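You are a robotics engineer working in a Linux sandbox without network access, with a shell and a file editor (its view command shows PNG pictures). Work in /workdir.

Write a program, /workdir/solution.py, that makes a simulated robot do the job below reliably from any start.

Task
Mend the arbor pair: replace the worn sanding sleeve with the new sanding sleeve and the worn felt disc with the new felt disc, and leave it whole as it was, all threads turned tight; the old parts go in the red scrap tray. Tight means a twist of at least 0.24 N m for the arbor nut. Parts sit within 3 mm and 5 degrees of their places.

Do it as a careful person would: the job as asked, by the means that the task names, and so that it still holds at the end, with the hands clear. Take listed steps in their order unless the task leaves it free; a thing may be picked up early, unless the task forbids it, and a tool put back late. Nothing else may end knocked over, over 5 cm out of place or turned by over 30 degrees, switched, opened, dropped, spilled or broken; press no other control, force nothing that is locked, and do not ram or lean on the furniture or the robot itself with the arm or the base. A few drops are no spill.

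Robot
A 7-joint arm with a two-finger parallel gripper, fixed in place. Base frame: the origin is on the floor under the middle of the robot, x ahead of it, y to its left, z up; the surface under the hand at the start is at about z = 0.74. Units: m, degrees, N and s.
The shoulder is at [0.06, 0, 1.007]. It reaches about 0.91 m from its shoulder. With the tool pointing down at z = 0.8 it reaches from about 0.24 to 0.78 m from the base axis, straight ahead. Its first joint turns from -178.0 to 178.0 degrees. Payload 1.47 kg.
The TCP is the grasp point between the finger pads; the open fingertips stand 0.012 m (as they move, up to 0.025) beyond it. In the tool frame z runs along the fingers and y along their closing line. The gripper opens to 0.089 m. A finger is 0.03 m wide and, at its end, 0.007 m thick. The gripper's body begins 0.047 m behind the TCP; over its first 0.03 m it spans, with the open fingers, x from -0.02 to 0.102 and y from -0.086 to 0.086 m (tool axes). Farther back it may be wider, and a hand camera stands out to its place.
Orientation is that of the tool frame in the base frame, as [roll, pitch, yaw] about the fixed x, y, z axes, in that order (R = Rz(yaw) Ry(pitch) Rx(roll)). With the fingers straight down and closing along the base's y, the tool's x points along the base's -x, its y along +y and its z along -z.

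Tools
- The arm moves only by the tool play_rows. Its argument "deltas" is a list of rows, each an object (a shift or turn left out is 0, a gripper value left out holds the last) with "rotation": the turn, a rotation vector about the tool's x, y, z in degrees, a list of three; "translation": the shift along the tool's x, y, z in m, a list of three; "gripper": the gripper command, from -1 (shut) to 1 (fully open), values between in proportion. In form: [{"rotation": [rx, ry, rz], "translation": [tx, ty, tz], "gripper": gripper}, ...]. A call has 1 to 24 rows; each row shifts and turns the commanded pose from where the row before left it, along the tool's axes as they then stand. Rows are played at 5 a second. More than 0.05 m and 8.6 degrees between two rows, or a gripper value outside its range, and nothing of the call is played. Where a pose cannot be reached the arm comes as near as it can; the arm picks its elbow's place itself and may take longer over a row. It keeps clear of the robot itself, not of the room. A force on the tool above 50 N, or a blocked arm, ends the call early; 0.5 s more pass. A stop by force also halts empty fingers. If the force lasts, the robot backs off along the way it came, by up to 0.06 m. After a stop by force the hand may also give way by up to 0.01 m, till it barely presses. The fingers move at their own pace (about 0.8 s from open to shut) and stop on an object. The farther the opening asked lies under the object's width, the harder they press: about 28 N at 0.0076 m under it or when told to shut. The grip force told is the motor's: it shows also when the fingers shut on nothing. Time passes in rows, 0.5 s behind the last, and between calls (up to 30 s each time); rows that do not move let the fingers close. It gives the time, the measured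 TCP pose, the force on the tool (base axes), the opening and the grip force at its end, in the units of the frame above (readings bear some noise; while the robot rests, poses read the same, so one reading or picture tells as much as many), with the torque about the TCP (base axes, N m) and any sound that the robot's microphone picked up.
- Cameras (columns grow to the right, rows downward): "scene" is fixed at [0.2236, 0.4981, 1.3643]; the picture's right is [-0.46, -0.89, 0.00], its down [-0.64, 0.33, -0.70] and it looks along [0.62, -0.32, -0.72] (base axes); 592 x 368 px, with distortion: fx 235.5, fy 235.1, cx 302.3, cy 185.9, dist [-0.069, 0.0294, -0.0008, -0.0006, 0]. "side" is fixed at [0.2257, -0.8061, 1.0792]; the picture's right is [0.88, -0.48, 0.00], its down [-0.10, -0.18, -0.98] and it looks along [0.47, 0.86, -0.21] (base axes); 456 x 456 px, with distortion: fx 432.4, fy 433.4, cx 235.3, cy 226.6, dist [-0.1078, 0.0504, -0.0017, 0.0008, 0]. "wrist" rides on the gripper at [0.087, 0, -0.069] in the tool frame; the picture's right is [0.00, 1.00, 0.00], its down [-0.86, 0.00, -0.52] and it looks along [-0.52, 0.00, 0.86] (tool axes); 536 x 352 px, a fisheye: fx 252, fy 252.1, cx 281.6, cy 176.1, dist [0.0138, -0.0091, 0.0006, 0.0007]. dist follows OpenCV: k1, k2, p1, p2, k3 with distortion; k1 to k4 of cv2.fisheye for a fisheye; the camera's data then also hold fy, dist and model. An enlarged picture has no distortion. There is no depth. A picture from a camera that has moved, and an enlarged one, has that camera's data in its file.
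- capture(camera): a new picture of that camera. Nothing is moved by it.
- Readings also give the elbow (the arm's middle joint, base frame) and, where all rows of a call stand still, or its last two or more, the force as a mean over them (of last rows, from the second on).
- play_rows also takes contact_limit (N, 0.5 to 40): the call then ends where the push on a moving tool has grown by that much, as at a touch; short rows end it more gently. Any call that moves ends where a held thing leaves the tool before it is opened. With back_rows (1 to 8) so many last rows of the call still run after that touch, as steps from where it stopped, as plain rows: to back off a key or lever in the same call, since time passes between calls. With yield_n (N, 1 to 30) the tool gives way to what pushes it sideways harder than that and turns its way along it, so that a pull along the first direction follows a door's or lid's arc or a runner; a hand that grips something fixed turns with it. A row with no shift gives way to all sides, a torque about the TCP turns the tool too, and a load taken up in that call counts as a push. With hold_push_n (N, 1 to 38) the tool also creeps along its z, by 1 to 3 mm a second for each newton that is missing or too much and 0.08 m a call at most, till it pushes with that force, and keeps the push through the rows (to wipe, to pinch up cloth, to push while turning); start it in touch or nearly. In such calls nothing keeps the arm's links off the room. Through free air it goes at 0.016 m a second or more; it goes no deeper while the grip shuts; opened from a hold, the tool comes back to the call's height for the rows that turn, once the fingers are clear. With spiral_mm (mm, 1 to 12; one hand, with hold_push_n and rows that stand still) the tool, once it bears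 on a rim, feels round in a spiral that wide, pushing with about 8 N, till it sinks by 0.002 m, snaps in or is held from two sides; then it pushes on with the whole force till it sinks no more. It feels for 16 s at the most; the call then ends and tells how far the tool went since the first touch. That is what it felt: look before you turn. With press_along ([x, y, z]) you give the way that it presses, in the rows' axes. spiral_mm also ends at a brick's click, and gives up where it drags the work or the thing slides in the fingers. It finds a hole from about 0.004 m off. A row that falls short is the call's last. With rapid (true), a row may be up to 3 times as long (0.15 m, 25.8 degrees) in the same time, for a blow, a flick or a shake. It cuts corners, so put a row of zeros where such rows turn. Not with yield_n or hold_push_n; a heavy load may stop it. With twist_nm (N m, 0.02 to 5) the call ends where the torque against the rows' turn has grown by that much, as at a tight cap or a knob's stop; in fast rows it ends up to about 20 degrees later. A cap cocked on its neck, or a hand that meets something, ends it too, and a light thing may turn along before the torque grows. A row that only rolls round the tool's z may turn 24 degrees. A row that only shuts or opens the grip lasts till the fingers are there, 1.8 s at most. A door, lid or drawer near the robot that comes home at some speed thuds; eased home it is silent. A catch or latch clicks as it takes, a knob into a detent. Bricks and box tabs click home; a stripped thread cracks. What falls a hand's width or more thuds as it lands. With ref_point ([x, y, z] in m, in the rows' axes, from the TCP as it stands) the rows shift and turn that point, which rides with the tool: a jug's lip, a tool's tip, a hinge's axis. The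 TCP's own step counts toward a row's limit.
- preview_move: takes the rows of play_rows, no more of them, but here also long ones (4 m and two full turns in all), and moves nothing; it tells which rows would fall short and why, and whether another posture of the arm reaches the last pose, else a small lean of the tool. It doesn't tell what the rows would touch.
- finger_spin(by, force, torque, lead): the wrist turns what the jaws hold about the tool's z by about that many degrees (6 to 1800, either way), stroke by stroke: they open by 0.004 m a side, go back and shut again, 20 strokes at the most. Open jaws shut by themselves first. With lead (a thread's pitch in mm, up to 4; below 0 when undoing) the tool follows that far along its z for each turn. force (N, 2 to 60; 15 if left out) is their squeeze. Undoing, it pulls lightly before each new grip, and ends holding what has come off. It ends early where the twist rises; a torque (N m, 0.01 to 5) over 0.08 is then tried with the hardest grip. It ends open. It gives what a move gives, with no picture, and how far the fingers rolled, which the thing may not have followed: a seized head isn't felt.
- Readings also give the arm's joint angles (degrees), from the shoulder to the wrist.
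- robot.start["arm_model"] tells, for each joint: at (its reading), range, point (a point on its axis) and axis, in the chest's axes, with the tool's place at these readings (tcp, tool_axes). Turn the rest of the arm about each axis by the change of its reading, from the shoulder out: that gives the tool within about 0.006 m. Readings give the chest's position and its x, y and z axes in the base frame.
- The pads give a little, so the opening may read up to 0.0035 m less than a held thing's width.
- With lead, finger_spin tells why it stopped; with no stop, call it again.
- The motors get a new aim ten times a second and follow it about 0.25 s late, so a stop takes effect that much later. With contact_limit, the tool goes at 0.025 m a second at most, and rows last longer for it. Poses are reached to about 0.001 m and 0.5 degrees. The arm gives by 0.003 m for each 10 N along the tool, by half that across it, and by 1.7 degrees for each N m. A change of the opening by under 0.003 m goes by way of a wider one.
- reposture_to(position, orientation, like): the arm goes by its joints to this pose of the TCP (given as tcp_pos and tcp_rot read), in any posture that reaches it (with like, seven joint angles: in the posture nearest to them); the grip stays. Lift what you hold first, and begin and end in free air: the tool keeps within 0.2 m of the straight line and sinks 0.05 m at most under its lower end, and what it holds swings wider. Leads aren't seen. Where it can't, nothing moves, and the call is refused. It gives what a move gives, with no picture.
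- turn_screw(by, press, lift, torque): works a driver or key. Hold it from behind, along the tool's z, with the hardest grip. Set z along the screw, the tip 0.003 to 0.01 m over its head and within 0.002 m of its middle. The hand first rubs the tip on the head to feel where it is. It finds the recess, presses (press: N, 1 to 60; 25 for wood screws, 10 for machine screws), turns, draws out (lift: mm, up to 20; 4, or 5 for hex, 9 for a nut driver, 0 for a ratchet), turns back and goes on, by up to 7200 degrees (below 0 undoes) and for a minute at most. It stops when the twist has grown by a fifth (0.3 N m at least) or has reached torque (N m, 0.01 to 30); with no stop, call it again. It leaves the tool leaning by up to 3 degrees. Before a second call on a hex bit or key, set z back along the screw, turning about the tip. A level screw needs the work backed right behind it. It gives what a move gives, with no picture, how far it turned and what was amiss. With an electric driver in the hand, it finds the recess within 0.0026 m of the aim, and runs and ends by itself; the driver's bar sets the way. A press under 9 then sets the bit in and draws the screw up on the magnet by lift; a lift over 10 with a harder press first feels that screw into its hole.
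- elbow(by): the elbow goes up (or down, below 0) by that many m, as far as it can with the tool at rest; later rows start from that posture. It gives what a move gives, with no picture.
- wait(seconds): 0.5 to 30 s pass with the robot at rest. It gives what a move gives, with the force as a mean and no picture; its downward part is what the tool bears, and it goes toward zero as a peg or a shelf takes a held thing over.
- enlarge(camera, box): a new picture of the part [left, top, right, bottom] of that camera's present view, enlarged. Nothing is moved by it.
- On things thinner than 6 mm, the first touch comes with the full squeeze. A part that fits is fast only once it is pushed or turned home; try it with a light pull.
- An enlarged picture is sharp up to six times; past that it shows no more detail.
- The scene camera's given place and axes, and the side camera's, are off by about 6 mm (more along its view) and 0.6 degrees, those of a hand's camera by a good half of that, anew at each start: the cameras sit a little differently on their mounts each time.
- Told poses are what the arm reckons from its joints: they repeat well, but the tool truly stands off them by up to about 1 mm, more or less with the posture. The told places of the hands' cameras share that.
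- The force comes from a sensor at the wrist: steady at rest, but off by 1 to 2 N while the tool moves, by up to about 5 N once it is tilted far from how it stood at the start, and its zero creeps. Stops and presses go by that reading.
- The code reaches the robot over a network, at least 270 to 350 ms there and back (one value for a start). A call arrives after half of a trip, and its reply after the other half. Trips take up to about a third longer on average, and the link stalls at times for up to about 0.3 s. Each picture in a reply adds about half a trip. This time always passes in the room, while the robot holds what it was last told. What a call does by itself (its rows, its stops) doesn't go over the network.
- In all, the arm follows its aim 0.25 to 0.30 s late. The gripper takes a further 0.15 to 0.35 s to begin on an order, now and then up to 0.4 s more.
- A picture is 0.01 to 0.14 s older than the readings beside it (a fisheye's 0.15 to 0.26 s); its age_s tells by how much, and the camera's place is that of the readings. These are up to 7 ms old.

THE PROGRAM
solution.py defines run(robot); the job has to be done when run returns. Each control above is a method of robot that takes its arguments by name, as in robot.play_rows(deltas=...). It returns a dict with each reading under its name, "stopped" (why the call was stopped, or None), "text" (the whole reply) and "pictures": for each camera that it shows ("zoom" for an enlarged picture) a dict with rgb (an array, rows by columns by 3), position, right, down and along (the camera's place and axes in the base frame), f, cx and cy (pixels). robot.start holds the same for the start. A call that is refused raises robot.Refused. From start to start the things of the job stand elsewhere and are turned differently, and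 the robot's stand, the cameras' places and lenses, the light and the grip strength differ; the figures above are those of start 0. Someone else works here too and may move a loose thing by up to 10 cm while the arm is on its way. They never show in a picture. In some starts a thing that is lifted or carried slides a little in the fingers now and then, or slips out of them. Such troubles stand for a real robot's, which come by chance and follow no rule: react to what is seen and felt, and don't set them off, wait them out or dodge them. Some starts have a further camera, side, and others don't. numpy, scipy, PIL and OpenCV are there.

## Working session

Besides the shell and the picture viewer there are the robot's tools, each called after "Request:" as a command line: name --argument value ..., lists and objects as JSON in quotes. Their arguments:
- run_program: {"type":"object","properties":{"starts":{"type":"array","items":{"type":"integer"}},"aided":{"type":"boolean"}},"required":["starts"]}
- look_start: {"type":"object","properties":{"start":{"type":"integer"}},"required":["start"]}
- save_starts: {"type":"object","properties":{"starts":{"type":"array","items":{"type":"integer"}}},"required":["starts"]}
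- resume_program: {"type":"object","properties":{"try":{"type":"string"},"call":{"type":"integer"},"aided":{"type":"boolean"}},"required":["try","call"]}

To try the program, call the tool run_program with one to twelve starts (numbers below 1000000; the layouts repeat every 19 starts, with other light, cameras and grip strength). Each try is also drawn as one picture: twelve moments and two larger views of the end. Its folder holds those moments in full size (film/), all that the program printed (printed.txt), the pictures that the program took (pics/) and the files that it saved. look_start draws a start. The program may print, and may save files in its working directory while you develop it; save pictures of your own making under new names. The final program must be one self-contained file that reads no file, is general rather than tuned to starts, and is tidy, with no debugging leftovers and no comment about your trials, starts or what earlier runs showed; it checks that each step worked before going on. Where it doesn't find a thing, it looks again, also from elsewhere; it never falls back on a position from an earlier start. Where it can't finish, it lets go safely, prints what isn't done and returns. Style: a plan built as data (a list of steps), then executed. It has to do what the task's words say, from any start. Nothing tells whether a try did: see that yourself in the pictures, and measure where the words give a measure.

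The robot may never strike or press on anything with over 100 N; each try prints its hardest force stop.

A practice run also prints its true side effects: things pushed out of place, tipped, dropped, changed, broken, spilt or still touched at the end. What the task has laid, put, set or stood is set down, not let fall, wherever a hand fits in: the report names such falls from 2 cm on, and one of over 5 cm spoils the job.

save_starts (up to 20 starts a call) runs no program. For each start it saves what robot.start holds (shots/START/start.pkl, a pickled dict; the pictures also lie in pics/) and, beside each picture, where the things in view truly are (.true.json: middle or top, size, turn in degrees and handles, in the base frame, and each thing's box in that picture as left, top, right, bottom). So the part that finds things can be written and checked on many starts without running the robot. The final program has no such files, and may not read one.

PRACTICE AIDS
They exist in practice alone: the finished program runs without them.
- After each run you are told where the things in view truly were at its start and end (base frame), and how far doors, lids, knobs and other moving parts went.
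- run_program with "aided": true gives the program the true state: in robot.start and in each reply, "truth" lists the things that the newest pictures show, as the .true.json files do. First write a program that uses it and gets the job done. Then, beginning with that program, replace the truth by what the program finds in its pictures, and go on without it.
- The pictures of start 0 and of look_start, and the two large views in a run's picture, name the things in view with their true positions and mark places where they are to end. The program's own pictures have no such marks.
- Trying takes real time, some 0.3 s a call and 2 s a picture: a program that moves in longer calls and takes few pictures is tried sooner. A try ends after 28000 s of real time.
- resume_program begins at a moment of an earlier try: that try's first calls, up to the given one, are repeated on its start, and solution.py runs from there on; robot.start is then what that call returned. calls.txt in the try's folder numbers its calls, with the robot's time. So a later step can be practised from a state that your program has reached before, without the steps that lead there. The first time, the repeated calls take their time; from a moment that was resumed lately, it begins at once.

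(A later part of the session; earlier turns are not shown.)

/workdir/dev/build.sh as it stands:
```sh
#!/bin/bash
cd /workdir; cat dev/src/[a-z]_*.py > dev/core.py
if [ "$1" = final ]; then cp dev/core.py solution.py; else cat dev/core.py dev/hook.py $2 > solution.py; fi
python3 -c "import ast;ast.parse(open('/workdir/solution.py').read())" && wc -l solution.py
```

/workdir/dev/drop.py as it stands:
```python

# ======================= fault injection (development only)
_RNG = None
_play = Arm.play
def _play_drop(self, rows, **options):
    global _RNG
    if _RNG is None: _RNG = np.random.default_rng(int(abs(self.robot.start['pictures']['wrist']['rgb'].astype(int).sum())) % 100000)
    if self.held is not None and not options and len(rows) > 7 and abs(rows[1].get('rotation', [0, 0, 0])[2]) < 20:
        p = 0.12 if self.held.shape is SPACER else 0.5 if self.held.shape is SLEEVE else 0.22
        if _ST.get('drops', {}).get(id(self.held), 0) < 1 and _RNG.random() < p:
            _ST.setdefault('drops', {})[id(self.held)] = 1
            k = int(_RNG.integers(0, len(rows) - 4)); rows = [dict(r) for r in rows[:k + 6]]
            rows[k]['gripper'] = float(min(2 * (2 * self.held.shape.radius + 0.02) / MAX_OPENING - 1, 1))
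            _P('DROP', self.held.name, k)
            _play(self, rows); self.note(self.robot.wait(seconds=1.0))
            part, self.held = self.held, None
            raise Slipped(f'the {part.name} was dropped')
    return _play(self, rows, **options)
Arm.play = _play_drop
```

```bash
cd /workdir && cat dev/src/b_vision.py dev/src/c_survey.py
```

```text
# ---------------------------------------------------------------------------------- pictures

class View:
    """A picture of the hand camera, with the hand's pose and the mount's measured error."""

    def __init__(self, picture, tcp, tool, opening, mount, grey):
        self.picture, self.rgb = picture, picture["rgb"].astype(np.float32)
        self.tcp, self.tool, self.opening, self.grey = tcp, tool, opening, grey
        self.focal = np.array([picture["f"], picture.get("fy", picture["f"])])
        self.centre = np.array([picture["cx"], picture["cy"]])
        self.fisheye = picture["dist"][:4] if picture.get("model") == "fisheye" else None
        self.tensors = {}
        self.remount(mount)

    def remount(self, mount):
        """Correct the camera's told place by a shift and a turn (radians) in the tool frame."""
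        told = np.array([self.picture[key] for key in ("right", "down", "along")], float).T
        self.axes = Rotation.from_rotvec(self.tool @ mount[3:]).as_matrix() @ told
        self.eye = np.array(self.picture["position"], float) + self.tool @ mount[:3]

    def project(self, points):
        q = (points - self.eye) @ self.axes
        if self.fisheye is None:
            scale = 1 / np.maximum(q[..., 2], 1e-3)
        else:
            off = np.maximum(np.hypot(q[..., 0], q[..., 1]), 1e-9)
            angle = np.arctan2(off, q[..., 2])
            scale = angle * np.polyval([*self.fisheye[::-1], 1], angle ** 2) / off
        return q[..., :2] * scale[..., None] * self.focal + self.centre

    def pixel_size(self, point):
        """What one pixel spans at that point."""
        ray = point - self.eye
        depth = ray @ self.axes[:, 2] if self.fisheye is None else np.linalg.norm(ray)
        return max(depth, 0.03) / self.focal[0]

    def sees(self, points, pixels):
        """Which points lie in the picture and are not hidden by the hand."""
        size = np.array(self.rgb.shape[1::-1])
        seen = np.all((pixels > 2) & (pixels < size - 3), -1)
        if self.fisheye is not None:
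            seen &= np.linalg.norm(pixels - self.centre, axis=-1) < 1.04 * self.focal[0]
        eye = (self.eye - self.tcp) @ self.tool
        ray = (points - self.eye) @ self.tool
        for x in (0.016, 0.0, -0.016):
            share = (x - eye[0]) / np.minimum(ray[..., 0], -1e-6)
            y, z = eye[1] + share * ray[..., 1], eye[2] + share * ray[..., 2]
            outward = np.abs(y) - self.opening / 2
            depth = tip_length(self.opening) + 0.002 - z
            finger = (depth > 0) & (outward > -0.001) & (outward < 0.013 + 0.5 * depth)
            seen &= ~((share < 1) & (finger | (z < -0.036)))
        return seen

    @staticmethod
    def sample(image, pixels):
        flat = pixels.reshape(-1, 2).astype(np.float32)
        padded = np.vstack([flat, np.zeros((-len(flat) % 1024, 2), np.float32)]).reshape(-1, 1024, 2)
        values = cv2.remap(image, padded, None, cv2.INTER_LINEAR, borderMode=cv2.BORDER_REPLICATE)
        return values.reshape(-1, 3)[:len(flat)].reshape(*pixels.shape[:-1], 3)

    def tints(self, points):
        """The colours at these points divided by the table's grey, and which points are in sight."""
        pixels = self.project(points)
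        return self.sample(self.rgb, pixels) / self.grey, self.sees(points, pixels)

    def share(self, points, colour):
        """For each row of points, the share of those in sight that show a colour (None: any)."""
        tints, seen = self.tints(points)
        return (has_colour(tints, colour) & seen).sum(-1) / np.maximum(seen.sum(-1), 1) if colour else 1

    def edge_strength(self, pixels, normals, blur):
        """How much the colour steps across (and not along) a line through each pixel."""
        if blur not in self.tensors:
            smooth = cv2.GaussianBlur(np.log(self.rgb + 25), (0, 0), blur)
            gx, gy = (2.5 * blur * g for g in np.gradient(smooth, axis=(1, 0)))
            self.tensors[blur] = np.dstack([g.sum(2) for g in (gx * gx, gx * gy, gy * gy)]).astype(np.float32)
        xx, xy, yy = np.moveaxis(self.sample(self.tensors[blur], pixels), -1, 0)
        nx, ny = normals[..., 0], normals[..., 1]
        across = np.maximum(xx * nx * nx + 2 * xy * nx * ny + yy * ny * ny, 0)
        along = np.maximum(xx + yy - across, 0)
        return np.maximum(np.sqrt(across) - 1.5 * np.sqrt(along), 0)

    def trace(self, points, tangents):
        """A contour in the picture: its pixels, their normals, the length each stands for, which are in sight."""
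        pixels = self.project(points)
        along = self.project(points + 0.01 * tangents) - pixels
        return pixels, unit(along)[..., ::-1] * [1, -1], np.linalg.norm(along, axis=-1), self.sees(points, pixels)


def has_colour(tint, colour):
    """Which of the tints are of the named colour."""
    r, g, b = tint[..., 0], tint[..., 1], tint[..., 2]
    high, low = tint.max(-1), tint.min(-1)
    plain = high < 1.17 * low + 0.04
    if colour == "green":
        return (g > 1.15 * r) & (g > 1.05 * b) & (g > 0.3)
    if colour == "red":
        return (r > 1.45 * g) & (r > 1.45 * b) & (g < 1.35 * b + 0.05) & (r > 0.25)
    if colour == "yellow":
        return (r > 1.5 * b) & (g > 1.3 * b) & (r > 0.45) & (r > 0.95 * g)
    if colour == "brass":   # its face may glare
        return has_colour(tint, "yellow") | (r > 1.55)
    limits = {"white": (1.3, 9), "pale": (0.7, 9), "dull": (0.4, 1.7), "table": (0.66, 1.24),
              "dark": (0, 1), "black": (0, 0.8)}[colour]
    if colour == "table":
        plain = high < 1.17 * low
    return plain & (low > limits[0]) & (high < limits[1])


def ring_contour(shape, centres, axes, eye):
    """Points (n, m, 3) on the edges that a ring-shaped part shows to the eye, and their weighted tangents."""
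    sight = eye - centres
    underside = (sight * axes).sum(-1, keepdims=True) < 0
    axes = np.where(underside, -axes, axes)
    sideways = sight - (sight * axes).sum(-1, keepdims=True) * axes
    facing = np.clip((unit(sight - shape.height / 2 * axes) * axes).sum(-1, keepdims=True) / 0.3 - 0.3, 0.01, 1)
    near = unit(sideways + 1e-9 * np.array([1.0, 0.7, 0.0]))[:, None]
    across, axes = np.cross(axes[:, None], near), axes[:, None]
    limb = np.arccos(np.clip(shape.radius / np.linalg.norm(sideways, axis=-1, keepdims=True).clip(1e-6), 0, 0.99))
    rim, end = shape.radius - 0.4 * shape.bevel, shape.height / 2 - 0.4 * shape.bevel
    top, foot = end - shape.collar * underside, shape.collar * ~underside - end
    full = np.linspace(0, 2 * np.pi, 48, endpoint=False)[None]
    flank = foot + np.linspace(0.15, 0.85, 6) * (top - foot)
    side = 1.5 * shape.height / shape.radius * np.sin(limb)
    edges = [(rim, full, top, np.where(np.cos(full) > 0, facing, 1)),
             (shape.bore, full[:, ::2], shape.height / 2, facing),
             (rim, limb * np.linspace(-0.95, 0.95, 20), foot, 0.7 * limb),
             (shape.radius, limb, flank, side), (shape.radius, -limb, flank, side)]
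    if shape.collar:
        edges.append((COLLAR_RADIUS, np.linspace(-1.4, 1.4, 20)[None], end, 1.0 * underside))
    points, tangents = [], []
    for radius, angle, height, weight in edges:
        cos, sin = np.cos(angle)[..., None], np.sin(angle)[..., None]
        points.append(centres[:, None] + radius * (cos * near + sin * across) + np.asarray(height)[..., None] * axes)
        along = axes if height is flank else cos * across - sin * near
        tangents.append(np.broadcast_to(0.01 * weight[..., None] * along, points[-1].shape))
    return np.concatenate(points, 1), np.concatenate(tangents, 1)


def contour_score(view, contour, tolerance):
    """For each pose of a contour, the share of it (0 to 1) that runs along edges in the picture."""
    pixels, normals, lengths, seen = view.trace(*contour)
    blur = max(0.7, round(tolerance / view.pixel_size(contour[0].reshape(-1, 3).mean(0)), 1))
    strength = view.edge_strength(pixels, normals, blur)
    shown, found = seen * lengths, strength / (strength + 0.08)
    # Edges have to be found in all directions, or else a pair of straight lines would do.
    ways = shown[..., None] * ((normals @ heading(np.arange(0, 180, 45))) ** 2) ** 3
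    weakest = (np.einsum("nm,nmk->nk", found, ways) / (ways.sum(1) + 1e-9)).min(1)
    return np.minimum((shown * found).sum(1) / np.maximum(shown.sum(1), 0.75 * lengths.sum(1)), weakest + 0.25)


def refine(view, contour_of, start, spread, reach=0.002):
    """Pull a contour's parameters onto the picture's edges; spread is how far each may be off."""
    start, spread = np.array(start, float), np.array(spread, float)
    change = np.zeros(len(start))
    trials = np.vstack([np.zeros(len(start)), 0.01 * np.eye(len(start))])
    for window in reach * np.array([1, 1, 0.6, 0.6, 0.4, 0.4, 0.3]):
        points, tangents = contour_of(start + spread * (change + trials))
        pixels, normals, lengths, seen = view.trace(points, tangents)
        size = view.pixel_size(points[0].mean(0))
        offsets = np.linspace(-1, 1, 41) * max(2 * window / size, 2.5)
        probes = pixels[0][:, None] + offsets[:, None] * normals[0][:, None]
        strength = view.edge_strength(probes, normals[0][:, None], max(0.8, round(0.0002 / size, 1)))
        peak = np.zeros_like(strength)
        peak[:, 1:-1] = (strength[:, 1:-1] >= strength[:, :-2]) & (strength[:, 1:-1] > strength[:, 2:])
        merit = peak * strength / (strength + 0.25) * np.exp(-2 * (offsets / offsets[-1]) ** 2)
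        miss = offsets[merit.argmax(1)]
        noise = max(0.0004 / size, 0.6)
        weight = seen[0] * lengths[0] / lengths[0].mean() * merit.max(1) / noise ** 2 / (1 + (2 * miss / offsets[-1]) ** 2)
        slopes = ((pixels[1:] - pixels[0]) * normals[0]).sum(-1).T / 0.01
        normal = slopes.T @ (slopes * weight[:, None]) + np.eye(len(start))
        change += np.linalg.solve(normal, slopes.T @ (weight * miss) - change)
    return start + spread * change


Fit = namedtuple("Fit", "centre axis score")


def rate(view, part, centres, axes, tolerance):
    """How well (0 to 1) each pose of the part agrees with the picture, in outline and in colour."""
    shape, scores = part.shape, []
    for i in range(0, len(centres), 1500):
        middle, along = centres[i:i + 1500], axes[i:i + 1500]
        points, tangents = ring_contour(shape, middle, along, view.eye)
        face = (points[:, 0:48:4] + points[:, 48:72:2]) / 2
        flank = (points[:, [46, 47, 0, 1, 2]] + points[:, [79, 80, 81, 83, 84]]) / 2
        facing = (unit(view.eye - middle) * along).sum(1) ** 2
        share = facing * view.share(face, part.colour) + (1 - facing) * view.share(flank, part.colour)
        scores.append(contour_score(view, (points, tangents), tolerance) * np.clip(2.5 * share - 0.25, 0.3, 1))
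    return np.concatenate(scores)


def fit_part(view, part, centres, axes, step, shift, lean=(0, 0), frame=np.eye(3)):
    """The best of some poses (step apart), refined by about shift (3) and lean (2) in that frame."""
    def poses(params):
        turn = Rotation.from_rotvec(np.radians(params[:, 3:]) @ frame[:, :2].T)
        return centres[best] + params[:, :3] @ frame.T, turn.apply(axes[best])

    axes = np.broadcast_to(axes, centres.shape).copy()
    best = rate(view, part, centres, axes, 0.6 * step).argmax()
    params = refine(view, lambda p: ring_contour(part.shape, *poses(p), view.eye), np.zeros(5),
                    [*shift, *lean], max(step, 0.0012))
    centre, axis = poses(params[None])
    return Fit(centre[0], axis[0], float(rate(view, part, centre, axis, 0.0004)[0]))


def fit_upright(view, part, centre, reach, step=0.001, rise=0.0):
    """A part that stands upright within reach of the given centre."""
    return fit_part(view, part, centre + grid(reach, step), UP, step, (0.003, 0.003, rise))


def attitudes():
    """Axes (n, 3) from upright to lying, all round."""
    lean, way = np.radians(np.vstack([combinations([lean], np.arange(0, span, step)) for lean, span, step in (
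        (0, 1, 1), (14, 360, 45), (28, 360, 30), (46, 360, 20), (68, 360, 18), (90, 180, 15))])).T
    return np.c_[np.sin(lean) * np.cos(way), np.sin(lean) * np.sin(way), np.cos(lean)]


def fit_tumbled(view, part, centres, axes):
    """A part in any attitude, from the likeliest of some widely spaced poses."""
    scores, fits = rate(view, part, centres, axes, 0.0025), []
    for _ in range(3):
        best = scores.argmax()
        frame = np.linalg.svd(axes[best][None])[2][::-1].T
        leans = Rotation.from_rotvec(grid(0.16, 0.075) @ frame.T).apply(axes[best])
        shifts = centres[best] + grid(0.0045, 0.0015)
        fits.append(fit_part(view, part, np.repeat(shifts, len(leans), 0), np.tile(leans, (len(shifts), 1)),
                             0.0015, (0.002, 0.002, 0.002), (5, 5), frame))
        scores[(axes @ axes[best] > 0.96) & (np.linalg.norm(centres - centres[best], axis=1) < 0.007)] = 0
    return max(fits, key=lambda fit: fit.score)


# ---------------------------------------------------------------------------------- the survey

Spot = namedtuple("Spot", "xy yaw score")


class Survey:
    """Wide pictures of the bench, laid onto level planes as maps of colour."""

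    CELL = 0.004

    def __init__(self, views, table):
        self.views, self.table = views, table
        x, y = np.arange(-0.1, 1.1, self.CELL), np.arange(-1.05, 0.8, self.CELL)
        self.xy = np.stack(np.meshgrid(x, y, indexing="ij"), -1)

    def plane(self, height):
        return np.dstack([self.xy, np.full(self.xy.shape[:2], self.table + height)])

    def within(self, xy, reach):
        return np.linalg.norm(self.xy - xy[:2], axis=-1) < reach

    def table_tint(self):
        """The tint of most of the ground within the arm's reach."""
        points = self.plane(0)[self.within(SHOULDER, 0.69) & ~self.within(SHOULDER, 0.35)]
        tints = np.vstack([tint[seen] for tint, seen in (view.tints(points) for view in self.views)])
        return np.median(tints[tints.max(1) < 1.25 * tints.min(1)], 0)

    def map(self, colour, height):
        """For each cell, how surely that colour lies at that height; the steepest views count most."""
        points = self.plane(height)
        total, weights = 0.0, 1e-9
        for view in self.views:
            tints, seen = view.tints(points)
            weight = seen * unit(view.eye - points)[..., 2] ** 16
            shows = has_colour(tints, colour) & (has_colour(tints, "table") == (colour == "table"))
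            total, weights = total + weight * shows, weights + weight
        return (total / weights).astype(np.float32)

    def steepest(self, point, count):
        """The views that show a point best."""
        around = point + grid(0.02, 0.02)
        views = [view for view in self.views if view.sees(around, view.project(around)).all()]
        return sorted(views, key=lambda view: -unit(view.eye - point)[2])[:count]

    def match(self, chart, pattern, size, yaws=(0,), allowed=True):
        """Where a map best shows a pattern(u, v), which is 1 on the thing and -1 beside it."""
        ticks = np.arange(-int(size / self.CELL), int(size / self.CELL) + 1) * self.CELL
        x, y = np.meshgrid(ticks, ticks, indexing="ij")
        best = Spot(SHOULDER[:2], 0.0, -1.0)
        for yaw in yaws:
            cos, sin = heading(yaw)
            mask = pattern(cos * x + sin * y, cos * y - sin * x)
            kernel = (mask > 0) / (mask > 0).sum() - (mask < 0) / (mask < 0).sum()
            scores = cv2.filter2D(chart, -1, kernel.astype(np.float32), borderType=cv2.BORDER_CONSTANT)
            scores = np.where(allowed, scores, -1)
            cell = np.unravel_index(scores.argmax(), scores.shape)
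            if scores[cell] > best.score:
                best = Spot(self.xy[cell], float(yaw), float(scores[cell]))
        return best

    def slab(self, chart, size, allowed=True):
        def pattern(u, v):
            outside = np.maximum(np.abs(u) - size[0] / 2, np.abs(v) - size[1] / 2)
            return (outside < 0) * 1 - ((outside > 0.004) & (outside < 0.03))
        return self.match(chart, pattern, size[0] * 0.8, range(0, 180, 3), allowed)

    def arbor_pair(self, sand, buff):
        """The middle between the nuts on the green plate; the yaw points from buff to sand."""
        plate = self.slab(self.map("green", PLATE_SIZE[2]), PLATE_SIZE, self.within(SHOULDER, 0.85))
        ends, score = [], 1.0
        for side in (1, -1):
            height = self.table + (sand.nut.seat + buff.nut.seat + NUT.height) / 2
            guess = at_height(plate.xy + side * ARBOR_SPACING / 2 * heading(plate.yaw), height)
            fits = [fit_upright(view, sand.nut, guess, 0.06, 0.002) for view in self.steepest(guess, 1)]
            ends.append(fits[0].centre[:2] if fits else guess[:2])
            score = min(score, fits[0].score if fits else 0.0)
        yellow = self.map("yellow", 0.06)
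        ends.sort(key=lambda end: yellow[self.within(end, 0.045)].sum())
        spaced = abs(apart(*ends) - ARBOR_SPACING) < 0.015
        return Spot((ends[0] + ends[1]) / 2, bearing(ends[0] - ends[1]), score * spaced * (plate.score > 0.25))

    def tray(self, near, reach):
        return self.slab(self.map("red", TRAY_SIZE[2] * 0.8), TRAY_SIZE, self.within(near, reach))

    def leaflet(self, near):
        """The middle of the leaflet's front foot; its yaw points from there to its back."""
        def pattern(u, v):
            paper = (u > 0) & (u < 0.03) & (np.abs(v) < LEAFLET_SIZE[0] / 2)
            around = (u > -0.02) & (u < 0.015) & (np.abs(v) < LEAFLET_SIZE[0] / 2 + 0.05)
            return 1 * paper - (around & ~paper)
        chart = cv2.morphologyEx(self.map("white", 0), cv2.MORPH_CLOSE, np.ones((3, 3)))
        yaws = azimuth(near) + np.arange(-60, 61, 2)
        return self.match(chart, pattern, LEAFLET_SIZE[0] * 0.65, yaws, self.within(near, 0.4))

    def find(self, part, allowed):
        """The centre of a part that stands upright on the table, or None."""
        def pattern(u, v):
            outside = np.hypot(u, v) - part.shape.radius
            return (outside < 0) * 1 - ((outside > 0.008) & (outside < 0.022))

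        chart, fits = self.map(part.colour, part.shape.height * 0.6), []
        for _ in range(6):
            blob = self.match(chart, pattern, part.shape.radius + 0.022, allowed=allowed)
            if blob.score < 0.08:
                break
            allowed = allowed & ~self.within(blob.xy, 0.025)
            centre = at_height(blob.xy, self.table + part.shape.height / 2)
            fits += [fit_upright(view, part, centre, 0.018, 0.002) for view in self.steepest(centre, 2)]
        best = max(fits, key=lambda fit: fit.score, default=None)
        return best.centre if best and best.score > 0.45 else None


def tray_contour(params, table):
    """Points and tangents of the tray's rim, for each (x, y, yaw)."""
    long = np.stack([*heading(params[:, 2]), 0 * params[:, 2]], -1)[:, None]
    short = np.cross(UP, long)
    middle = np.c_[params[:, :2], np.full(len(params), table + TRAY_SIZE[2])][:, None]
    steps = np.linspace(-0.42, 0.42, 20)[None, :, None]
    points, tangents = [], []
    for along, length, out, width in ((long, TRAY_SIZE[0], short, TRAY_SIZE[1]),
                                      (short, TRAY_SIZE[1], long, TRAY_SIZE[0])):
        for side in (0.5, -0.5):
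            points.append(middle + side * width * out + steps * length * along)
            tangents.append(np.broadcast_to(0.1 * length * along, points[-1].shape))
    return np.concatenate(points, 1), np.concatenate(tangents, 1)


def fit_tray(view, guess, table):
    """The tray's rim, near a guess from its colour."""
    def contour(params):
        return tray_contour(params, table)

    trials = np.vstack([[*guess.xy, guess.yaw + turn] + grid(0.024, 0.003) for turn in (-6, -3, 0, 3, 6)])
    params = refine(view, contour, trials[contour_score(view, contour(trials), 0.002).argmax()], [0.005, 0.005, 3])
    return Spot(params[:2], params[2], min(guess.score, contour_score(view, contour(params[None]), 0.001)[0]))
```

```bash
cd /workdir && cat dev/hook.py; cat dev/lg.sh; cp -r dev/src dev/src_018; dev/build.sh hook dev/drop.py
```

```text
# ======================= development logging (not part of the final program)
import pickle as _pk, time as _tm, traceback as _tb
np.set_printoptions(suppress=True, precision=1, linewidth=200)
_LOG = open('ev.txt', 'w'); _ST = dict(n=0, truth={}, t=0, job=None, depth=0, pics=[])
def _P(*a): print(f"{_ST['n']:4d} {_ST['t']:6.1f}" + ' ' * _ST['depth'], *a, file=_LOG, flush=True)
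class _Robot:
    def __init__(s, r): s.r = r; s.start = r.start; s.Refused = r.Refused
    def __getattr__(s, name):
        def call(**kw):
            r = getattr(s.r, name)(**kw); _ST['n'] += 1; _ST['t'] = r.get('time', _ST['t'])
            t = r.get('truth')
            if t: _ST['things'] = t['things'] if isinstance(t, dict) else t
            opts = {k: v for k, v in kw.items() if k not in ('deltas', 'camera')}
            if 'tcp_pos' in r:
                g = [d['gripper'] for d in kw.get('deltas', []) if 'gripper' in d]
                arm = _ST['job'].arm if _ST['job'] else None
                _P('.', name[:4], len(kw.get('deltas', [])), opts if name == 'play_rows' and opts else '', f'g{g[0]:.2f}' if g else '', np.array(r['tcp_pos']) * 1000, r['tcp_rot'], 'F', r['wrist_force'], 'Tz', r['torque'][2], 'w', r['grip_width'], r['finger_force'], 'q7', r['joint angles'][6], 'STOP ' + r['text'].split('\n')[0][:0] + str(r['stopped'])[:150] if r['stopped'] else '', ('SND ' + str(r.get('sound'))) if r.get('sound') else '')
            else: _P('.', name, opts)
            return r
        return call
def _true(name, near):
    c = [x for x in _ST.get('things', []) if x['name'] == name and 'centre' in x]
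    return min(c, key=lambda x: np.linalg.norm(np.array(x['centre']) - near)) if c else None
def _wrap(cls, name, after=None):
    f = getattr(cls, name)
    def g(self, *a, **k):
        _P('>', name, *[getattr(x, 'name', '') for x in a]); _ST['depth'] += 1
        try: r = f(self, *a, **k)
        except Exception as e: _P('EXC', name, repr(e)); raise
        finally: _ST['depth'] -= 1
        if after: after(self, r, *a)
        return r
    setattr(cls, name, g)
def _err(part, centre):
    t = _true(part.name, centre)
    return ('err', (centre - t['centre']) * 1000, 'tilt', t['tilt']) if t else ()
def _meta(kind, job, part, **kw):
    v = _ST['view']; t = _true(part.name, part.centre) if part.centre is not None else None
    _ST['pics'].append(dict(n=_ST['vn'], kind=kind, part=part.name, tcp=v.tcp, tool=v.tool, opening=v.opening, mount=job.arm.mount, grey=v.grey, table=job.bench.table, truth=t, fits=_ST['fits'][:], **kw))
    _pk.dump(_ST['pics'], open('meta.pkl', 'wb'))
_vo = Arm.view_of
def _view_of(self, p):
    _ST['view'] = _vo(self, p); _ST['vn'] = _ST.get('vn', -1) + 1; _ST['fits'] = []; return _ST['view']
Arm.view_of = _view_of
_fp = fit_part
def fit_part(*a, **k):
    r = _fp(*a, **k); _ST['fits'].append(tuple(r)); return r
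def _sc(): return [round(f[2], 2) for f in _ST['fits']]
def _a_inspect(job, r, part):
    _P('INSPECT', part.name, r, _sc(), part.centre * 1000, 'slant', round(float(slant(part.axis)), 1), *_err(part, part.centre)); _meta('inspect', job, part, centre=part.centre.copy())
def _a_hand(job, r):
    a = job.arm; c = a.tcp + a.tool @ a.held_centre; t = _true(a.held.name, c)
    _P('INHAND', a.held.name, r, _sc(), 'was', _ST['was'] * 1000, 'fits', *[(f[0] - a.tcp) @ a.tool * 1000 for f in _ST['fits']], 'tilts', [round(float(np.degrees((f[1] @ a.tool)[0] * np.sign((f[1] @ a.tool)[2]))), 1) for f in _ST['fits']], *(('true', (t['centre'] - a.tcp) @ a.tool * 1000, t['tilt']) if t else ())); _meta('hand', job, a.held, was=_ST['was'], was_axis=_ST['was_axis'])
_lh = Job.look_in_hand
def _look_in_hand(self): _ST['was'] = self.arm.held_centre.copy(); _ST['was_axis'] = self.arm.held_axis.copy(); return _lh(self)
Job.look_in_hand = _look_in_hand
def _a_stock(job, r):
    b = job.bench; _P('STOCK table', round(b.table, 4), 'grey', job.arm.grey, 'mount', job.arm.mount[:3] * 1000, np.round(np.degrees(job.arm.mount[3:]) * 10), 'scores', [x and round(x.score, 2) for x in (b.plate, b.tray, b.leaflet)])
    for a in b.arbors.values(): _P('STOCK', a.xy * 1000, a.spare.name, None if a.spare.centre is None else a.spare.centre * 1000, a.spare.axis)
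def _a_tray(job, r):
    t = [x for x in _ST.get('things', []) if x['name'] == 'arbor scrap']
    _P('TRAY', job.bench.tray.xy * 1000, round(job.bench.tray.yaw, 1), round(job.bench.tray.score, 2), *((t[0]['top'], t[0]['yaw']) if t else ()))
_ch = Bench.choose
def _choose(self, poses, costs, hull, part):
    r = _ch(self, poses, costs, hull, part); _P('CHOOSE', r[:3] * 1000, 'turn', round(r[3] - azimuth(r)), 'pitch', r[4], 'room', round(self.clearance(r[None], hull, part)[0] * 1000, 1)); return r
Bench.choose = _choose
def _a_look(job, r, part, near):
    _P('LOOK', part.name, near * 1000, _sc(), '->', r.centre * 1000, round(float(slant(r.axis))), round(r.score, 2), *_err(part, r.centre))
_la = Job.look_at
def _look_at(self, part, near):
    r = _la(self, part, near)
    if part.centre is None or r.score < GOOD_FIT: _a_look(self, r, part, near)
    return r
Job.look_at = _look_at
for _n, _a in dict(confirm=None, inspect=_a_inspect, look_in_hand=_a_hand, take_stock=_a_stock, locate_tray=_a_tray, search=None, survey=None, measure=None, lay_aside=None, scrap=None, fit=None, screw_on=None, tighten=None, take=None, unscrew=None, run_down=None, slide_on=None, set_down=None, stand_clear=None, reach_round=None, lift=None,
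                   nut_holds=lambda j, r: _P('HOLDS', r)).items(): _wrap(Job, _n, _a)
_ca = Arm.correct_aim
def _correct(self, d):
    print(round(d, 3), *np.round((self.tcp - self.aim) * 1000, 2), *np.round(Rotation.from_matrix(self.tool @ self.aim_tool.T).as_rotvec(degrees=True), 2), *np.round(self.doubt, 2), file=_INN, flush=True); r = _ca(self, d); (r or _P("SHORT")); return r
_INN = open('inn.txt', 'w'); Arm.correct_aim = _correct
_ji = Job.__init__
def _init(self, robot): _ji(self, robot); _ST['job'] = self
Job.__init__ = _init
_run = run
def run(robot):
    try: _run(_Robot(robot))
    except Exception: _P(_tb.format_exc()); print(_tb.format_exc()[-600:])
    _P('END cpu', round(_tm.process_time()))
#!/bin/bash
# lg.sh RUN PATTERN NLINES : compact log after the last line matching the pattern
f=runs/$1/ev.txt; n=$(grep -n "$2" $f | tail -1 | cut -d: -f1)
tail -n +$n $f | grep -v "${4:-enlarge\|> inspect\|capture}" | head -$3 | sed 's/ Tz [-0-9.]*//; s/q7 [-0-9.]*//; s/stopped in row/row/; s/: the force on the tool changed.*//; s/  */ /g; s/worn sanding //; s/contact_limit/cl/' | cut -d' ' -f2,4- | cut -c1-150
1619 solution.py
```

Request:
run_program --starts '[30,35,1,21,25,37,42,47]' --aided true

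```text
start 30: the program ran to its end; ended at 1365 s after 670 calls; force stops 0; side effects: arbor worn sleeve was dropped, not set down; picture: runs/018_start30/film.png
truly, at the start (base frame, m): new sanding sleeve middle [0.338, -0.357, 0.759], turned 50.0 degrees; new felt disc middle [0.586, -0.294, 0.748], turned 25.0 degrees; waxed felt disc middle [0.389, -0.474, 0.804], turned -135.0 degrees; flange middle [0.488, -0.375, 0.81], turned -135.0 degrees; brass spacer middle [0.488, -0.375, 0.82], turned -135.0 degrees; flange middle [0.389, -0.474, 0.816], turned -135.0 degrees; brass spacer middle [0.389, -0.474, 0.79], turned -135.0 degrees; arbor nut middle [0.488, -0.375, 0.833], turned -135.0 degrees; arbor nut middle [0.389, -0.474, 0.827], turned -135.0 degrees; worn sanding sleeve middle [0.488, -0.375, 0.787], turned -135.0 degrees; worn felt disc middle [0.389, -0.474, 0.776], turned -135.0 degrees; arbor scrap top [0.251, -0.66, 0.744], turned -132.0 degrees
truly, at the end (base frame, m): new sanding sleeve middle [0.487, -0.375, 0.787], turned 58.0 degrees; new felt disc middle [0.389, -0.474, 0.776], turned -63.0 degrees; waxed felt disc middle [0.389, -0.473, 0.804], turned -59.0 degrees; flange middle [0.488, -0.375, 0.81], turned -137.0 degrees; brass spacer middle [0.488, -0.376, 0.82], turned -137.0 degrees; flange middle [0.389, -0.474, 0.816], turned -136.0 degrees; brass spacer middle [0.388, -0.474, 0.79], turned -136.0 degrees; arbor nut middle [0.488, -0.375, 0.833], turned 180.0 degrees; arbor nut middle [0.389, -0.474, 0.827], turned -104.0 degrees; worn sanding sleeve middle [0.285, -0.628, 0.763], turned -116.0 degrees; worn felt disc middle [0.244, -0.672, 0.752], turned -145.0 degrees; arbor scrap top [0.251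, -0.66, 0.744], turned -132.0 degrees
Looking for it: the worn sanding sleeve was dropped.
Looking for it: the new sanding sleeve was dropped.
Taking it anew: the fingers did not close round the new sanding sleeve.
Looking for it: the arbor nut was dropped.
The nut is tight, at 0.42 N m.
Looking for it: the waxed felt disc was dropped.
Looking for it: the new felt disc was dropped.
Looking for it: the brass spacer was dropped.
The nut is tight, at 0.39 N m.
Both arbors are mended and tight, and the old parts are in the scrap tray.

start 35: the program ran to its end; ended at 1249 s after 592 calls; force stops 0; side effects: none; picture: runs/018_start35/film.png
truly, at the start (base frame, m): new sanding sleeve middle [0.602, 0.246, 0.759], turned 17.0 degrees; new felt disc middle [0.522, 0.344, 0.748], turned 94.0 degrees; waxed felt disc middle [0.56, -0.06, 0.804], turned -90.0 degrees; flange middle [0.56, 0.08, 0.81], turned -90.0 degrees; brass spacer middle [0.56, 0.08, 0.82], turned -90.0 degrees; flange middle [0.56, -0.06, 0.816], turned -90.0 degrees; arbor nut middle [0.56, 0.08, 0.833], turned -90.0 degrees; arbor nut middle [0.56, -0.06, 0.827], turned -90.0 degrees; worn sanding sleeve middle [0.56, 0.08, 0.787], turned -90.0 degrees; worn felt disc middle [0.56, -0.06, 0.776], turned -90.0 degrees; arbor scrap top [0.622, -0.266, 0.744], turned -102.0 degrees; red scrap tray middle [0.622, -0.266, 0.76], turned -102.0 degrees
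truly, at the end (base frame, m): new sanding sleeve middle [0.56, 0.08, 0.787], turned -8.0 degrees; new felt disc middle [0.56, -0.059, 0.776], turned 57.0 degrees; waxed felt disc middle [0.561, -0.06, 0.804], turned -91.0 degrees; flange middle [0.56, 0.08, 0.81], turned -86.0 degrees; brass spacer middle [0.561, 0.08, 0.82], turned -91.0 degrees; flange middle [0.561, -0.06, 0.816], turned -91.0 degrees; arbor nut middle [0.56, 0.08, 0.833], turned 75.0 degrees; arbor nut middle [0.56, -0.06, 0.827], turned -63.0 degrees; worn sanding sleeve middle [0.633, -0.218, 0.763], turned -33.0 degrees; worn felt disc middle [0.62, -0.293, 0.752], turned -137.0 degrees; arbor scrap top [0.622, -0.266, 0.744], turned -102.0 degrees
Looking for it: the arbor nut was dropped.
Looking for it: the worn sanding sleeve was dropped.
The nut is tight, at 0.31 N m.
Looking for it: the brass spacer was dropped.
The nut is tight, at 0.50 N m.
Both arbors are mended and tight, and the old parts are in the scrap tray.

start 1: the program ran to its end; ended at 568 s after 258 calls; force stops 0; side effects: none; picture: runs/018_start1/film.png
truly, at the start (base frame, m): new sanding sleeve middle [0.408, 0.263, 0.759], turned -8.0 degrees; new felt disc middle [0.63, 0.085, 0.748], turned 84.0 degrees; waxed felt disc middle [0.56, -0.16, 0.804], turned -90.0 degrees; flange middle [0.56, -0.02, 0.81], turned -90.0 degrees; brass spacer middle [0.56, -0.02, 0.82], turned -90.0 degrees; flange middle [0.56, -0.16, 0.816], turned -90.0 degrees; brass spacer middle [0.56, -0.16, 0.79], turned -90.0 degrees; arbor nut middle [0.56, -0.02, 0.833], turned -90.0 degrees; arbor nut middle [0.56, -0.16, 0.827], turned -90.0 degrees; worn sanding sleeve middle [0.56, -0.02, 0.787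], turned -90.0 degrees; worn felt disc middle [0.56, -0.16, 0.776], turned -90.0 degrees; arbor scrap top [0.468, -0.33, 0.744], turned -67.0 degrees
truly, at the end (base frame, m): new sanding sleeve middle [0.408, 0.263, 0.759], turned -8.0 degrees; new felt disc middle [0.63, 0.085, 0.748], turned 84.0 degrees; waxed felt disc middle [0.56, -0.16, 0.804], turned -90.0 degrees; flange middle [0.56, -0.02, 0.81], turned -90.0 degrees; brass spacer middle [0.56, -0.02, 0.82], turned -90.0 degrees; flange middle [0.56, -0.16, 0.816], turned -90.0 degrees; brass spacer middle [0.56, -0.16, 0.79], turned -90.0 degrees; arbor nut middle [0.509, -0.019, 0.752], turned 128.0 degrees; arbor nut middle [0.56, -0.16, 0.827], turned -90.0 degrees; worn sanding sleeve middle [0.56, -0.02, 0.787], turned -90.0 degrees; worn felt disc middle [0.56, -0.16, 0.776], turned -90.0 degrees; arbor scrap top [0.468, -0.33, 0.744], turned -67.0 degrees
Looking for it: the arbor nut was dropped.
Stopping: the arbor nut is not to be found within reach. Not done: lay aside the arbor nut (sand arbor); lay aside the brass spacer (sand arbor); lay aside the flange (sand arbor); scrap the worn sanding sleeve (sand arbor); fit the new sanding sleeve (sand arbor); fit the flange (sand arbor); fit the brass spacer (sand arbor); screw on the arbor nut (sand arbor); tighten the arbor nut (sand arbor); lay aside the arbor nut (buff arbor); lay aside the flange (buff arbor); lay aside the waxed felt disc (buff arbor); lay aside the brass spacer (buff arbor); scrap the worn felt disc (buff arbor); fit the new felt disc (buff arbor); fit the brass spacer (buff arbor); fit the waxed felt disc (buff arbor); fit the flange (buff arbor); screw on the arbor nut (buff arbor); tighten the arbor nut (buff arbor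).

start 21: the program ran to its end; ended at 1302 s after 580 calls; force stops 0; side effects: none; picture: runs/018_start21/film.png
truly, at the start (base frame, m): new sanding sleeve middle [0.759, 0.349, 0.759], turned 169.0 degrees; new felt disc middle [0.519, 0.036, 0.748], turned -5.0 degrees; waxed felt disc middle [0.71, -0.11, 0.804], turned -90.0 degrees; flange middle [0.71, 0.03, 0.81], turned -90.0 degrees; brass spacer middle [0.71, 0.03, 0.82], turned -90.0 degrees; flange middle [0.71, -0.11, 0.816], turned -90.0 degrees; arbor nut middle [0.71, 0.03, 0.833], turned -90.0 degrees; arbor nut middle [0.71, -0.11, 0.827], turned -90.0 degrees; worn sanding sleeve middle [0.71, 0.03, 0.787], turned -90.0 degrees; worn felt disc middle [0.71, -0.11, 0.776], turned -90.0 degrees; arbor scrap top [0.638, -0.267, 0.744], turned -115.0 degrees; red scrap tray middle [0.638, -0.267, 0.76], turned -115.0 degrees
truly, at the end (base frame, m): new sanding sleeve middle [0.71, 0.03, 0.787], turned 48.0 degrees; new felt disc middle [0.711, -0.11, 0.776], turned -10.0 degrees; waxed felt disc middle [0.71, -0.109, 0.804], turned -90.0 degrees; flange middle [0.71, 0.03, 0.81], turned -90.0 degrees; brass spacer middle [0.711, 0.03, 0.82], turned -82.0 degrees; flange middle [0.711, -0.11, 0.816], turned -90.0 degrees; arbor nut middle [0.71, 0.03, 0.833], turned -104.0 degrees; arbor nut middle [0.71, -0.11, 0.827], turned -74.0 degrees; worn sanding sleeve middle [0.627, -0.301, 0.763], turned -118.0 degrees; worn felt disc middle [0.652, -0.237, 0.752], turned -72.0 degrees; arbor scrap top [0.638, -0.267, 0.744], turned -115.0 degrees
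Looking for it: the new sanding sleeve was dropped.
Taking it anew: the new sanding sleeve does not sit straight in the fingers.
Looking for it: the brass spacer was dropped.
The nut is tight, at 0.42 N m.
The nut is tight, at 0.39 N m.
Both arbors are mended and tight, and the old parts are in the scrap tray.

start 25: the program ran to its end; ended at 1260 s after 605 calls; force stops 0; side effects: none; picture: runs/018_start25/film.png
truly, at the start (base frame, m): new sanding sleeve middle [0.602, 0.21, 0.759], turned 13.0 degrees; new felt disc middle [0.743, 0.37, 0.748], turned -65.0 degrees; waxed felt disc middle [0.56, -0.06, 0.804], turned -90.0 degrees; flange middle [0.56, 0.08, 0.81], turned -90.0 degrees; brass spacer middle [0.56, 0.08, 0.82], turned -90.0 degrees; flange middle [0.56, -0.06, 0.816], turned -90.0 degrees; arbor nut middle [0.56, 0.08, 0.833], turned -90.0 degrees; arbor nut middle [0.56, -0.06, 0.827], turned -90.0 degrees; worn sanding sleeve middle [0.56, 0.08, 0.787], turned -90.0 degrees; worn felt disc middle [0.56, -0.06, 0.776], turned -90.0 degrees; arbor scrap top [0.516, -0.251, 0.744], turned -89.0 degrees
truly, at the end (base frame, m): new sanding sleeve middle [0.56, 0.08, 0.787], turned -18.0 degrees; new felt disc middle [0.743, 0.37, 0.748], turned -65.0 degrees; waxed felt disc middle [0.56, -0.06, 0.804], turned -90.0 degrees; flange middle [0.56, 0.08, 0.81], turned -126.0 degrees; brass spacer middle [0.56, 0.08, 0.82], turned -93.0 degrees; flange middle [0.56, -0.06, 0.816], turned -90.0 degrees; arbor nut middle [0.56, 0.08, 0.833], turned -64.0 degrees; arbor nut middle [0.432, -0.037, 0.747], turned 70.0 degrees; worn sanding sleeve middle [0.51, -0.205, 0.763], turned -98.0 degrees; worn felt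 disc middle [0.56, -0.06, 0.776], turned -90.0 degrees; arbor scrap top [0.516, -0.252, 0.744], turned -89.0 degrees; leaflet middle [0.761, -0.043, 0.873], turned -94.0 degrees
Looking for it: the arbor nut was dropped.
Looking for it: the worn sanding sleeve was dropped.
Looking for it: the flange was dropped.
The nut is tight, at 0.43 N m.
Looking for it: the arbor nut was dropped.
Stopping: the arbor nut could not be put in its place. Not done: lay aside the arbor nut (buff arbor); lay aside the flange (buff arbor); lay aside the waxed felt disc (buff arbor); lay aside the brass spacer (buff arbor); scrap the worn felt disc (buff arbor); fit the new felt disc (buff arbor); fit the brass spacer (buff arbor); fit the waxed felt disc (buff arbor); fit the flange (buff arbor); screw on the arbor nut (buff arbor); tighten the arbor nut (buff arbor).

start 37: the program ran to its end; ended at 1066 s after 497 calls; force stops 0; side effects: none; picture: runs/018_start37/film.png
truly, at the start (base frame, m): new sanding sleeve middle [0.324, -0.409, 0.759], turned -89.0 degrees; new felt disc middle [0.525, -0.535, 0.748], turned -63.0 degrees; waxed felt disc middle [0.424, -0.509, 0.804], turned -135.0 degrees; flange middle [0.523, -0.41, 0.81], turned -135.0 degrees; brass spacer middle [0.523, -0.41, 0.82], turned -135.0 degrees; flange middle [0.424, -0.509, 0.816], turned -135.0 degrees; brass spacer middle [0.424, -0.509, 0.79], turned -135.0 degrees; arbor nut middle [0.523, -0.41, 0.833], turned -135.0 degrees; arbor nut middle [0.424, -0.509, 0.827], turned -135.0 degrees; worn sanding sleeve middle [0.523, -0.41, 0.787], turned -135.0 degrees; worn felt disc middle [0.424, -0.509, 0.776], turned -135.0 degrees; arbor scrap top [0.312, -0.626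, 0.744], turned -139.0 degrees
truly, at the end (base frame, m): new sanding sleeve middle [0.524, -0.41, 0.787], turned -41.0 degrees; new felt disc middle [0.525, -0.535, 0.748], turned -63.0 degrees; waxed felt disc middle [0.425, -0.509, 0.804], turned -113.0 degrees; flange middle [0.523, -0.411, 0.81], turned -139.0 degrees; brass spacer middle [0.523, -0.411, 0.82], turned 148.0 degrees; flange middle [0.425, -0.51, 0.816], turned -100.0 degrees; brass spacer middle [0.425, -0.51, 0.79], turned -136.0 degrees; arbor nut middle [0.523, -0.41, 0.833], turned -157.0 degrees; arbor nut middle [0.408, -0.462, 0.756], turned -11.0 degrees; worn sanding sleeve middle [0.329, -0.604, 0.763], turned -160.0 degrees; worn felt disc middle [0.425, -0.51, 0.776], turned -135.0 degrees; arbor scrap top [0.312, -0.627, 0.744], turned -139.0 degrees
Looking for it: the worn sanding sleeve was dropped.
Looking for it: the new sanding sleeve was dropped.
Looking for it: the brass spacer was dropped.
The nut is tight, at 0.37 N m.
Looking for it: the arbor nut was dropped.
Stopping: the arbor nut is not to be found within reach. Not done: lay aside the arbor nut (buff arbor); lay aside the flange (buff arbor); lay aside the waxed felt disc (buff arbor); lay aside the brass spacer (buff arbor); scrap the worn felt disc (buff arbor); fit the new felt disc (buff arbor); fit the brass spacer (buff arbor); fit the waxed felt disc (buff arbor); fit the flange (buff arbor); screw on the arbor nut (buff arbor); tighten the arbor nut (buff arbor).

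start 42: the program ran to its end; ended at 1444 s after 671 calls; force stops 0; side effects: none; picture: runs/018_start42/film.png
truly, at the start (base frame, m): new sanding sleeve middle [0.686, -0.426, 0.759], turned 177.0 degrees; new felt disc middle [0.587, -0.475, 0.748], turned 9.0 degrees; waxed felt disc middle [0.389, -0.545, 0.804], turned -135.0 degrees; flange middle [0.488, -0.446, 0.81], turned -135.0 degrees; brass spacer middle [0.488, -0.446, 0.82], turned -135.0 degrees; flange middle [0.389, -0.545, 0.816], turned -135.0 degrees; brass spacer middle [0.389, -0.545, 0.79], turned -135.0 degrees; arbor nut middle [0.488, -0.446, 0.833], turned -135.0 degrees; arbor nut middle [0.389, -0.545, 0.827], turned -135.0 degrees; worn sanding sleeve middle [0.488, -0.446, 0.787], turned -135.0 degrees; worn felt disc middle [0.389, -0.545, 0.776], turned -135.0 degrees; arbor scrap top [0.275, -0.669, 0.744], turned -119.0 degrees
truly, at the end (base frame, m): new sanding sleeve middle [0.488, -0.446, 0.787], turned 87.0 degrees; new felt disc middle [0.389, -0.545, 0.776], turned -81.0 degrees; waxed felt disc middle [0.389, -0.545, 0.804], turned -129.0 degrees; flange middle [0.488, -0.446, 0.81], turned -139.0 degrees; brass spacer middle [0.488, -0.446, 0.82], turned 54.0 degrees; flange middle [0.389, -0.545, 0.816], turned -135.0 degrees; brass spacer middle [0.389, -0.545, 0.79], turned -134.0 degrees; arbor nut middle [0.488, -0.446, 0.833], turned -136.0 degrees; arbor nut middle [0.389, -0.545, 0.827], turned -96.0 degrees; worn sanding sleeve middle [0.3, -0.63, 0.763], turned -159.0 degrees; worn felt disc middle [0.272, -0.68, 0.752], turned -111.0 degrees; arbor scrap top [0.275, -0.669, 0.744], turned -119.0 degrees
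Looking for it: the brass spacer was dropped.
Looking for it: the worn sanding sleeve was dropped.
Taking it anew: the new sanding sleeve does not sit straight in the fingers.
Looking for it: the new sanding sleeve was dropped.
The nut is tight, at 0.39 N m.
Looking for it: the waxed felt disc was dropped.
Looking for it: the worn felt disc was dropped.
Looking for it: the arbor nut was dropped.
The nut is tight, at 0.40 N m.
Both arbors are mended and tight, and the old parts are in the scrap tray.

start 47: the program ran to its end; ended at 724 s after 352 calls; force stops 0; side effects: arbor nut0 on the floor; picture: runs/018_start47/film.png
truly, at the start (base frame, m): new sanding sleeve middle [0.568, 0.247, 0.759], turned 141.0 degrees; new felt disc middle [0.447, 0.052, 0.748], turned -75.0 degrees; waxed felt disc middle [0.56, -0.06, 0.804], turned -90.0 degrees; flange middle [0.56, 0.08, 0.81], turned -90.0 degrees; brass spacer middle [0.56, 0.08, 0.82], turned -90.0 degrees; flange middle [0.56, -0.06, 0.816], turned -90.0 degrees; brass spacer middle [0.56, -0.06, 0.79], turned -90.0 degrees; arbor nut middle [0.56, 0.08, 0.833], turned -90.0 degrees; arbor nut middle [0.56, -0.06, 0.827], turned -90.0 degrees; worn sanding sleeve middle [0.56, 0.08, 0.787], turned -90.0 degrees; worn felt disc middle [0.56, -0.06, 0.776], turned -90.0 degrees; arbor scrap top [0.614, -0.226, 0.744], turned -83.0 degrees; red scrap tray middle [0.614, -0.226, 0.76], turned -83.0 degrees
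truly, at the end (base frame, m): new sanding sleeve middle [0.568, 0.247, 0.759], turned 141.0 degrees; new felt disc middle [0.447, 0.052, 0.748], turned -75.0 degrees; waxed felt disc middle [0.56, -0.06, 0.804], turned -90.0 degrees; flange middle [0.56, 0.08, 0.81], turned -90.0 degrees; brass spacer middle [0.56, 0.08, 0.82], turned -90.0 degrees; flange middle [0.56, -0.06, 0.816], turned -90.0 degrees; brass spacer middle [0.56, -0.06, 0.79], turned -90.0 degrees; arbor nut middle [0.871, 0.664, 0.007], turned -72.0 degrees; arbor nut middle [0.56, -0.06, 0.827], turned -90.0 degrees; worn sanding sleeve middle [0.56, 0.08, 0.787], turned -90.0 degrees; worn felt disc middle [0.56, -0.06, 0.776], turned -90.0 degrees; arbor scrap top [0.614, -0.226, 0.744], turned -83.0 degrees; red scrap tray middle [0.614, -0.226, 0.76], turned -83.0 degrees
Looking for it: the arbor nut was dropped.
Stopping: the arbor nut does not lie still. Not done: lay aside the arbor nut (sand arbor); lay aside the brass spacer (sand arbor); lay aside the flange (sand arbor); scrap the worn sanding sleeve (sand arbor); fit the new sanding sleeve (sand arbor); fit the flange (sand arbor); fit the brass spacer (sand arbor); screw on the arbor nut (sand arbor); tighten the arbor nut (sand arbor); lay aside the arbor nut (buff arbor); lay aside the flange (buff arbor); lay aside the waxed felt disc (buff arbor); lay aside the brass spacer (buff arbor); scrap the worn felt disc (buff arbor); fit the new felt disc (buff arbor); fit the brass spacer (buff arbor); fit the waxed felt disc (buff arbor); fit the flange (buff arbor); screw on the arbor nut (buff arbor); tighten the arbor nut (buff arbor).
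```

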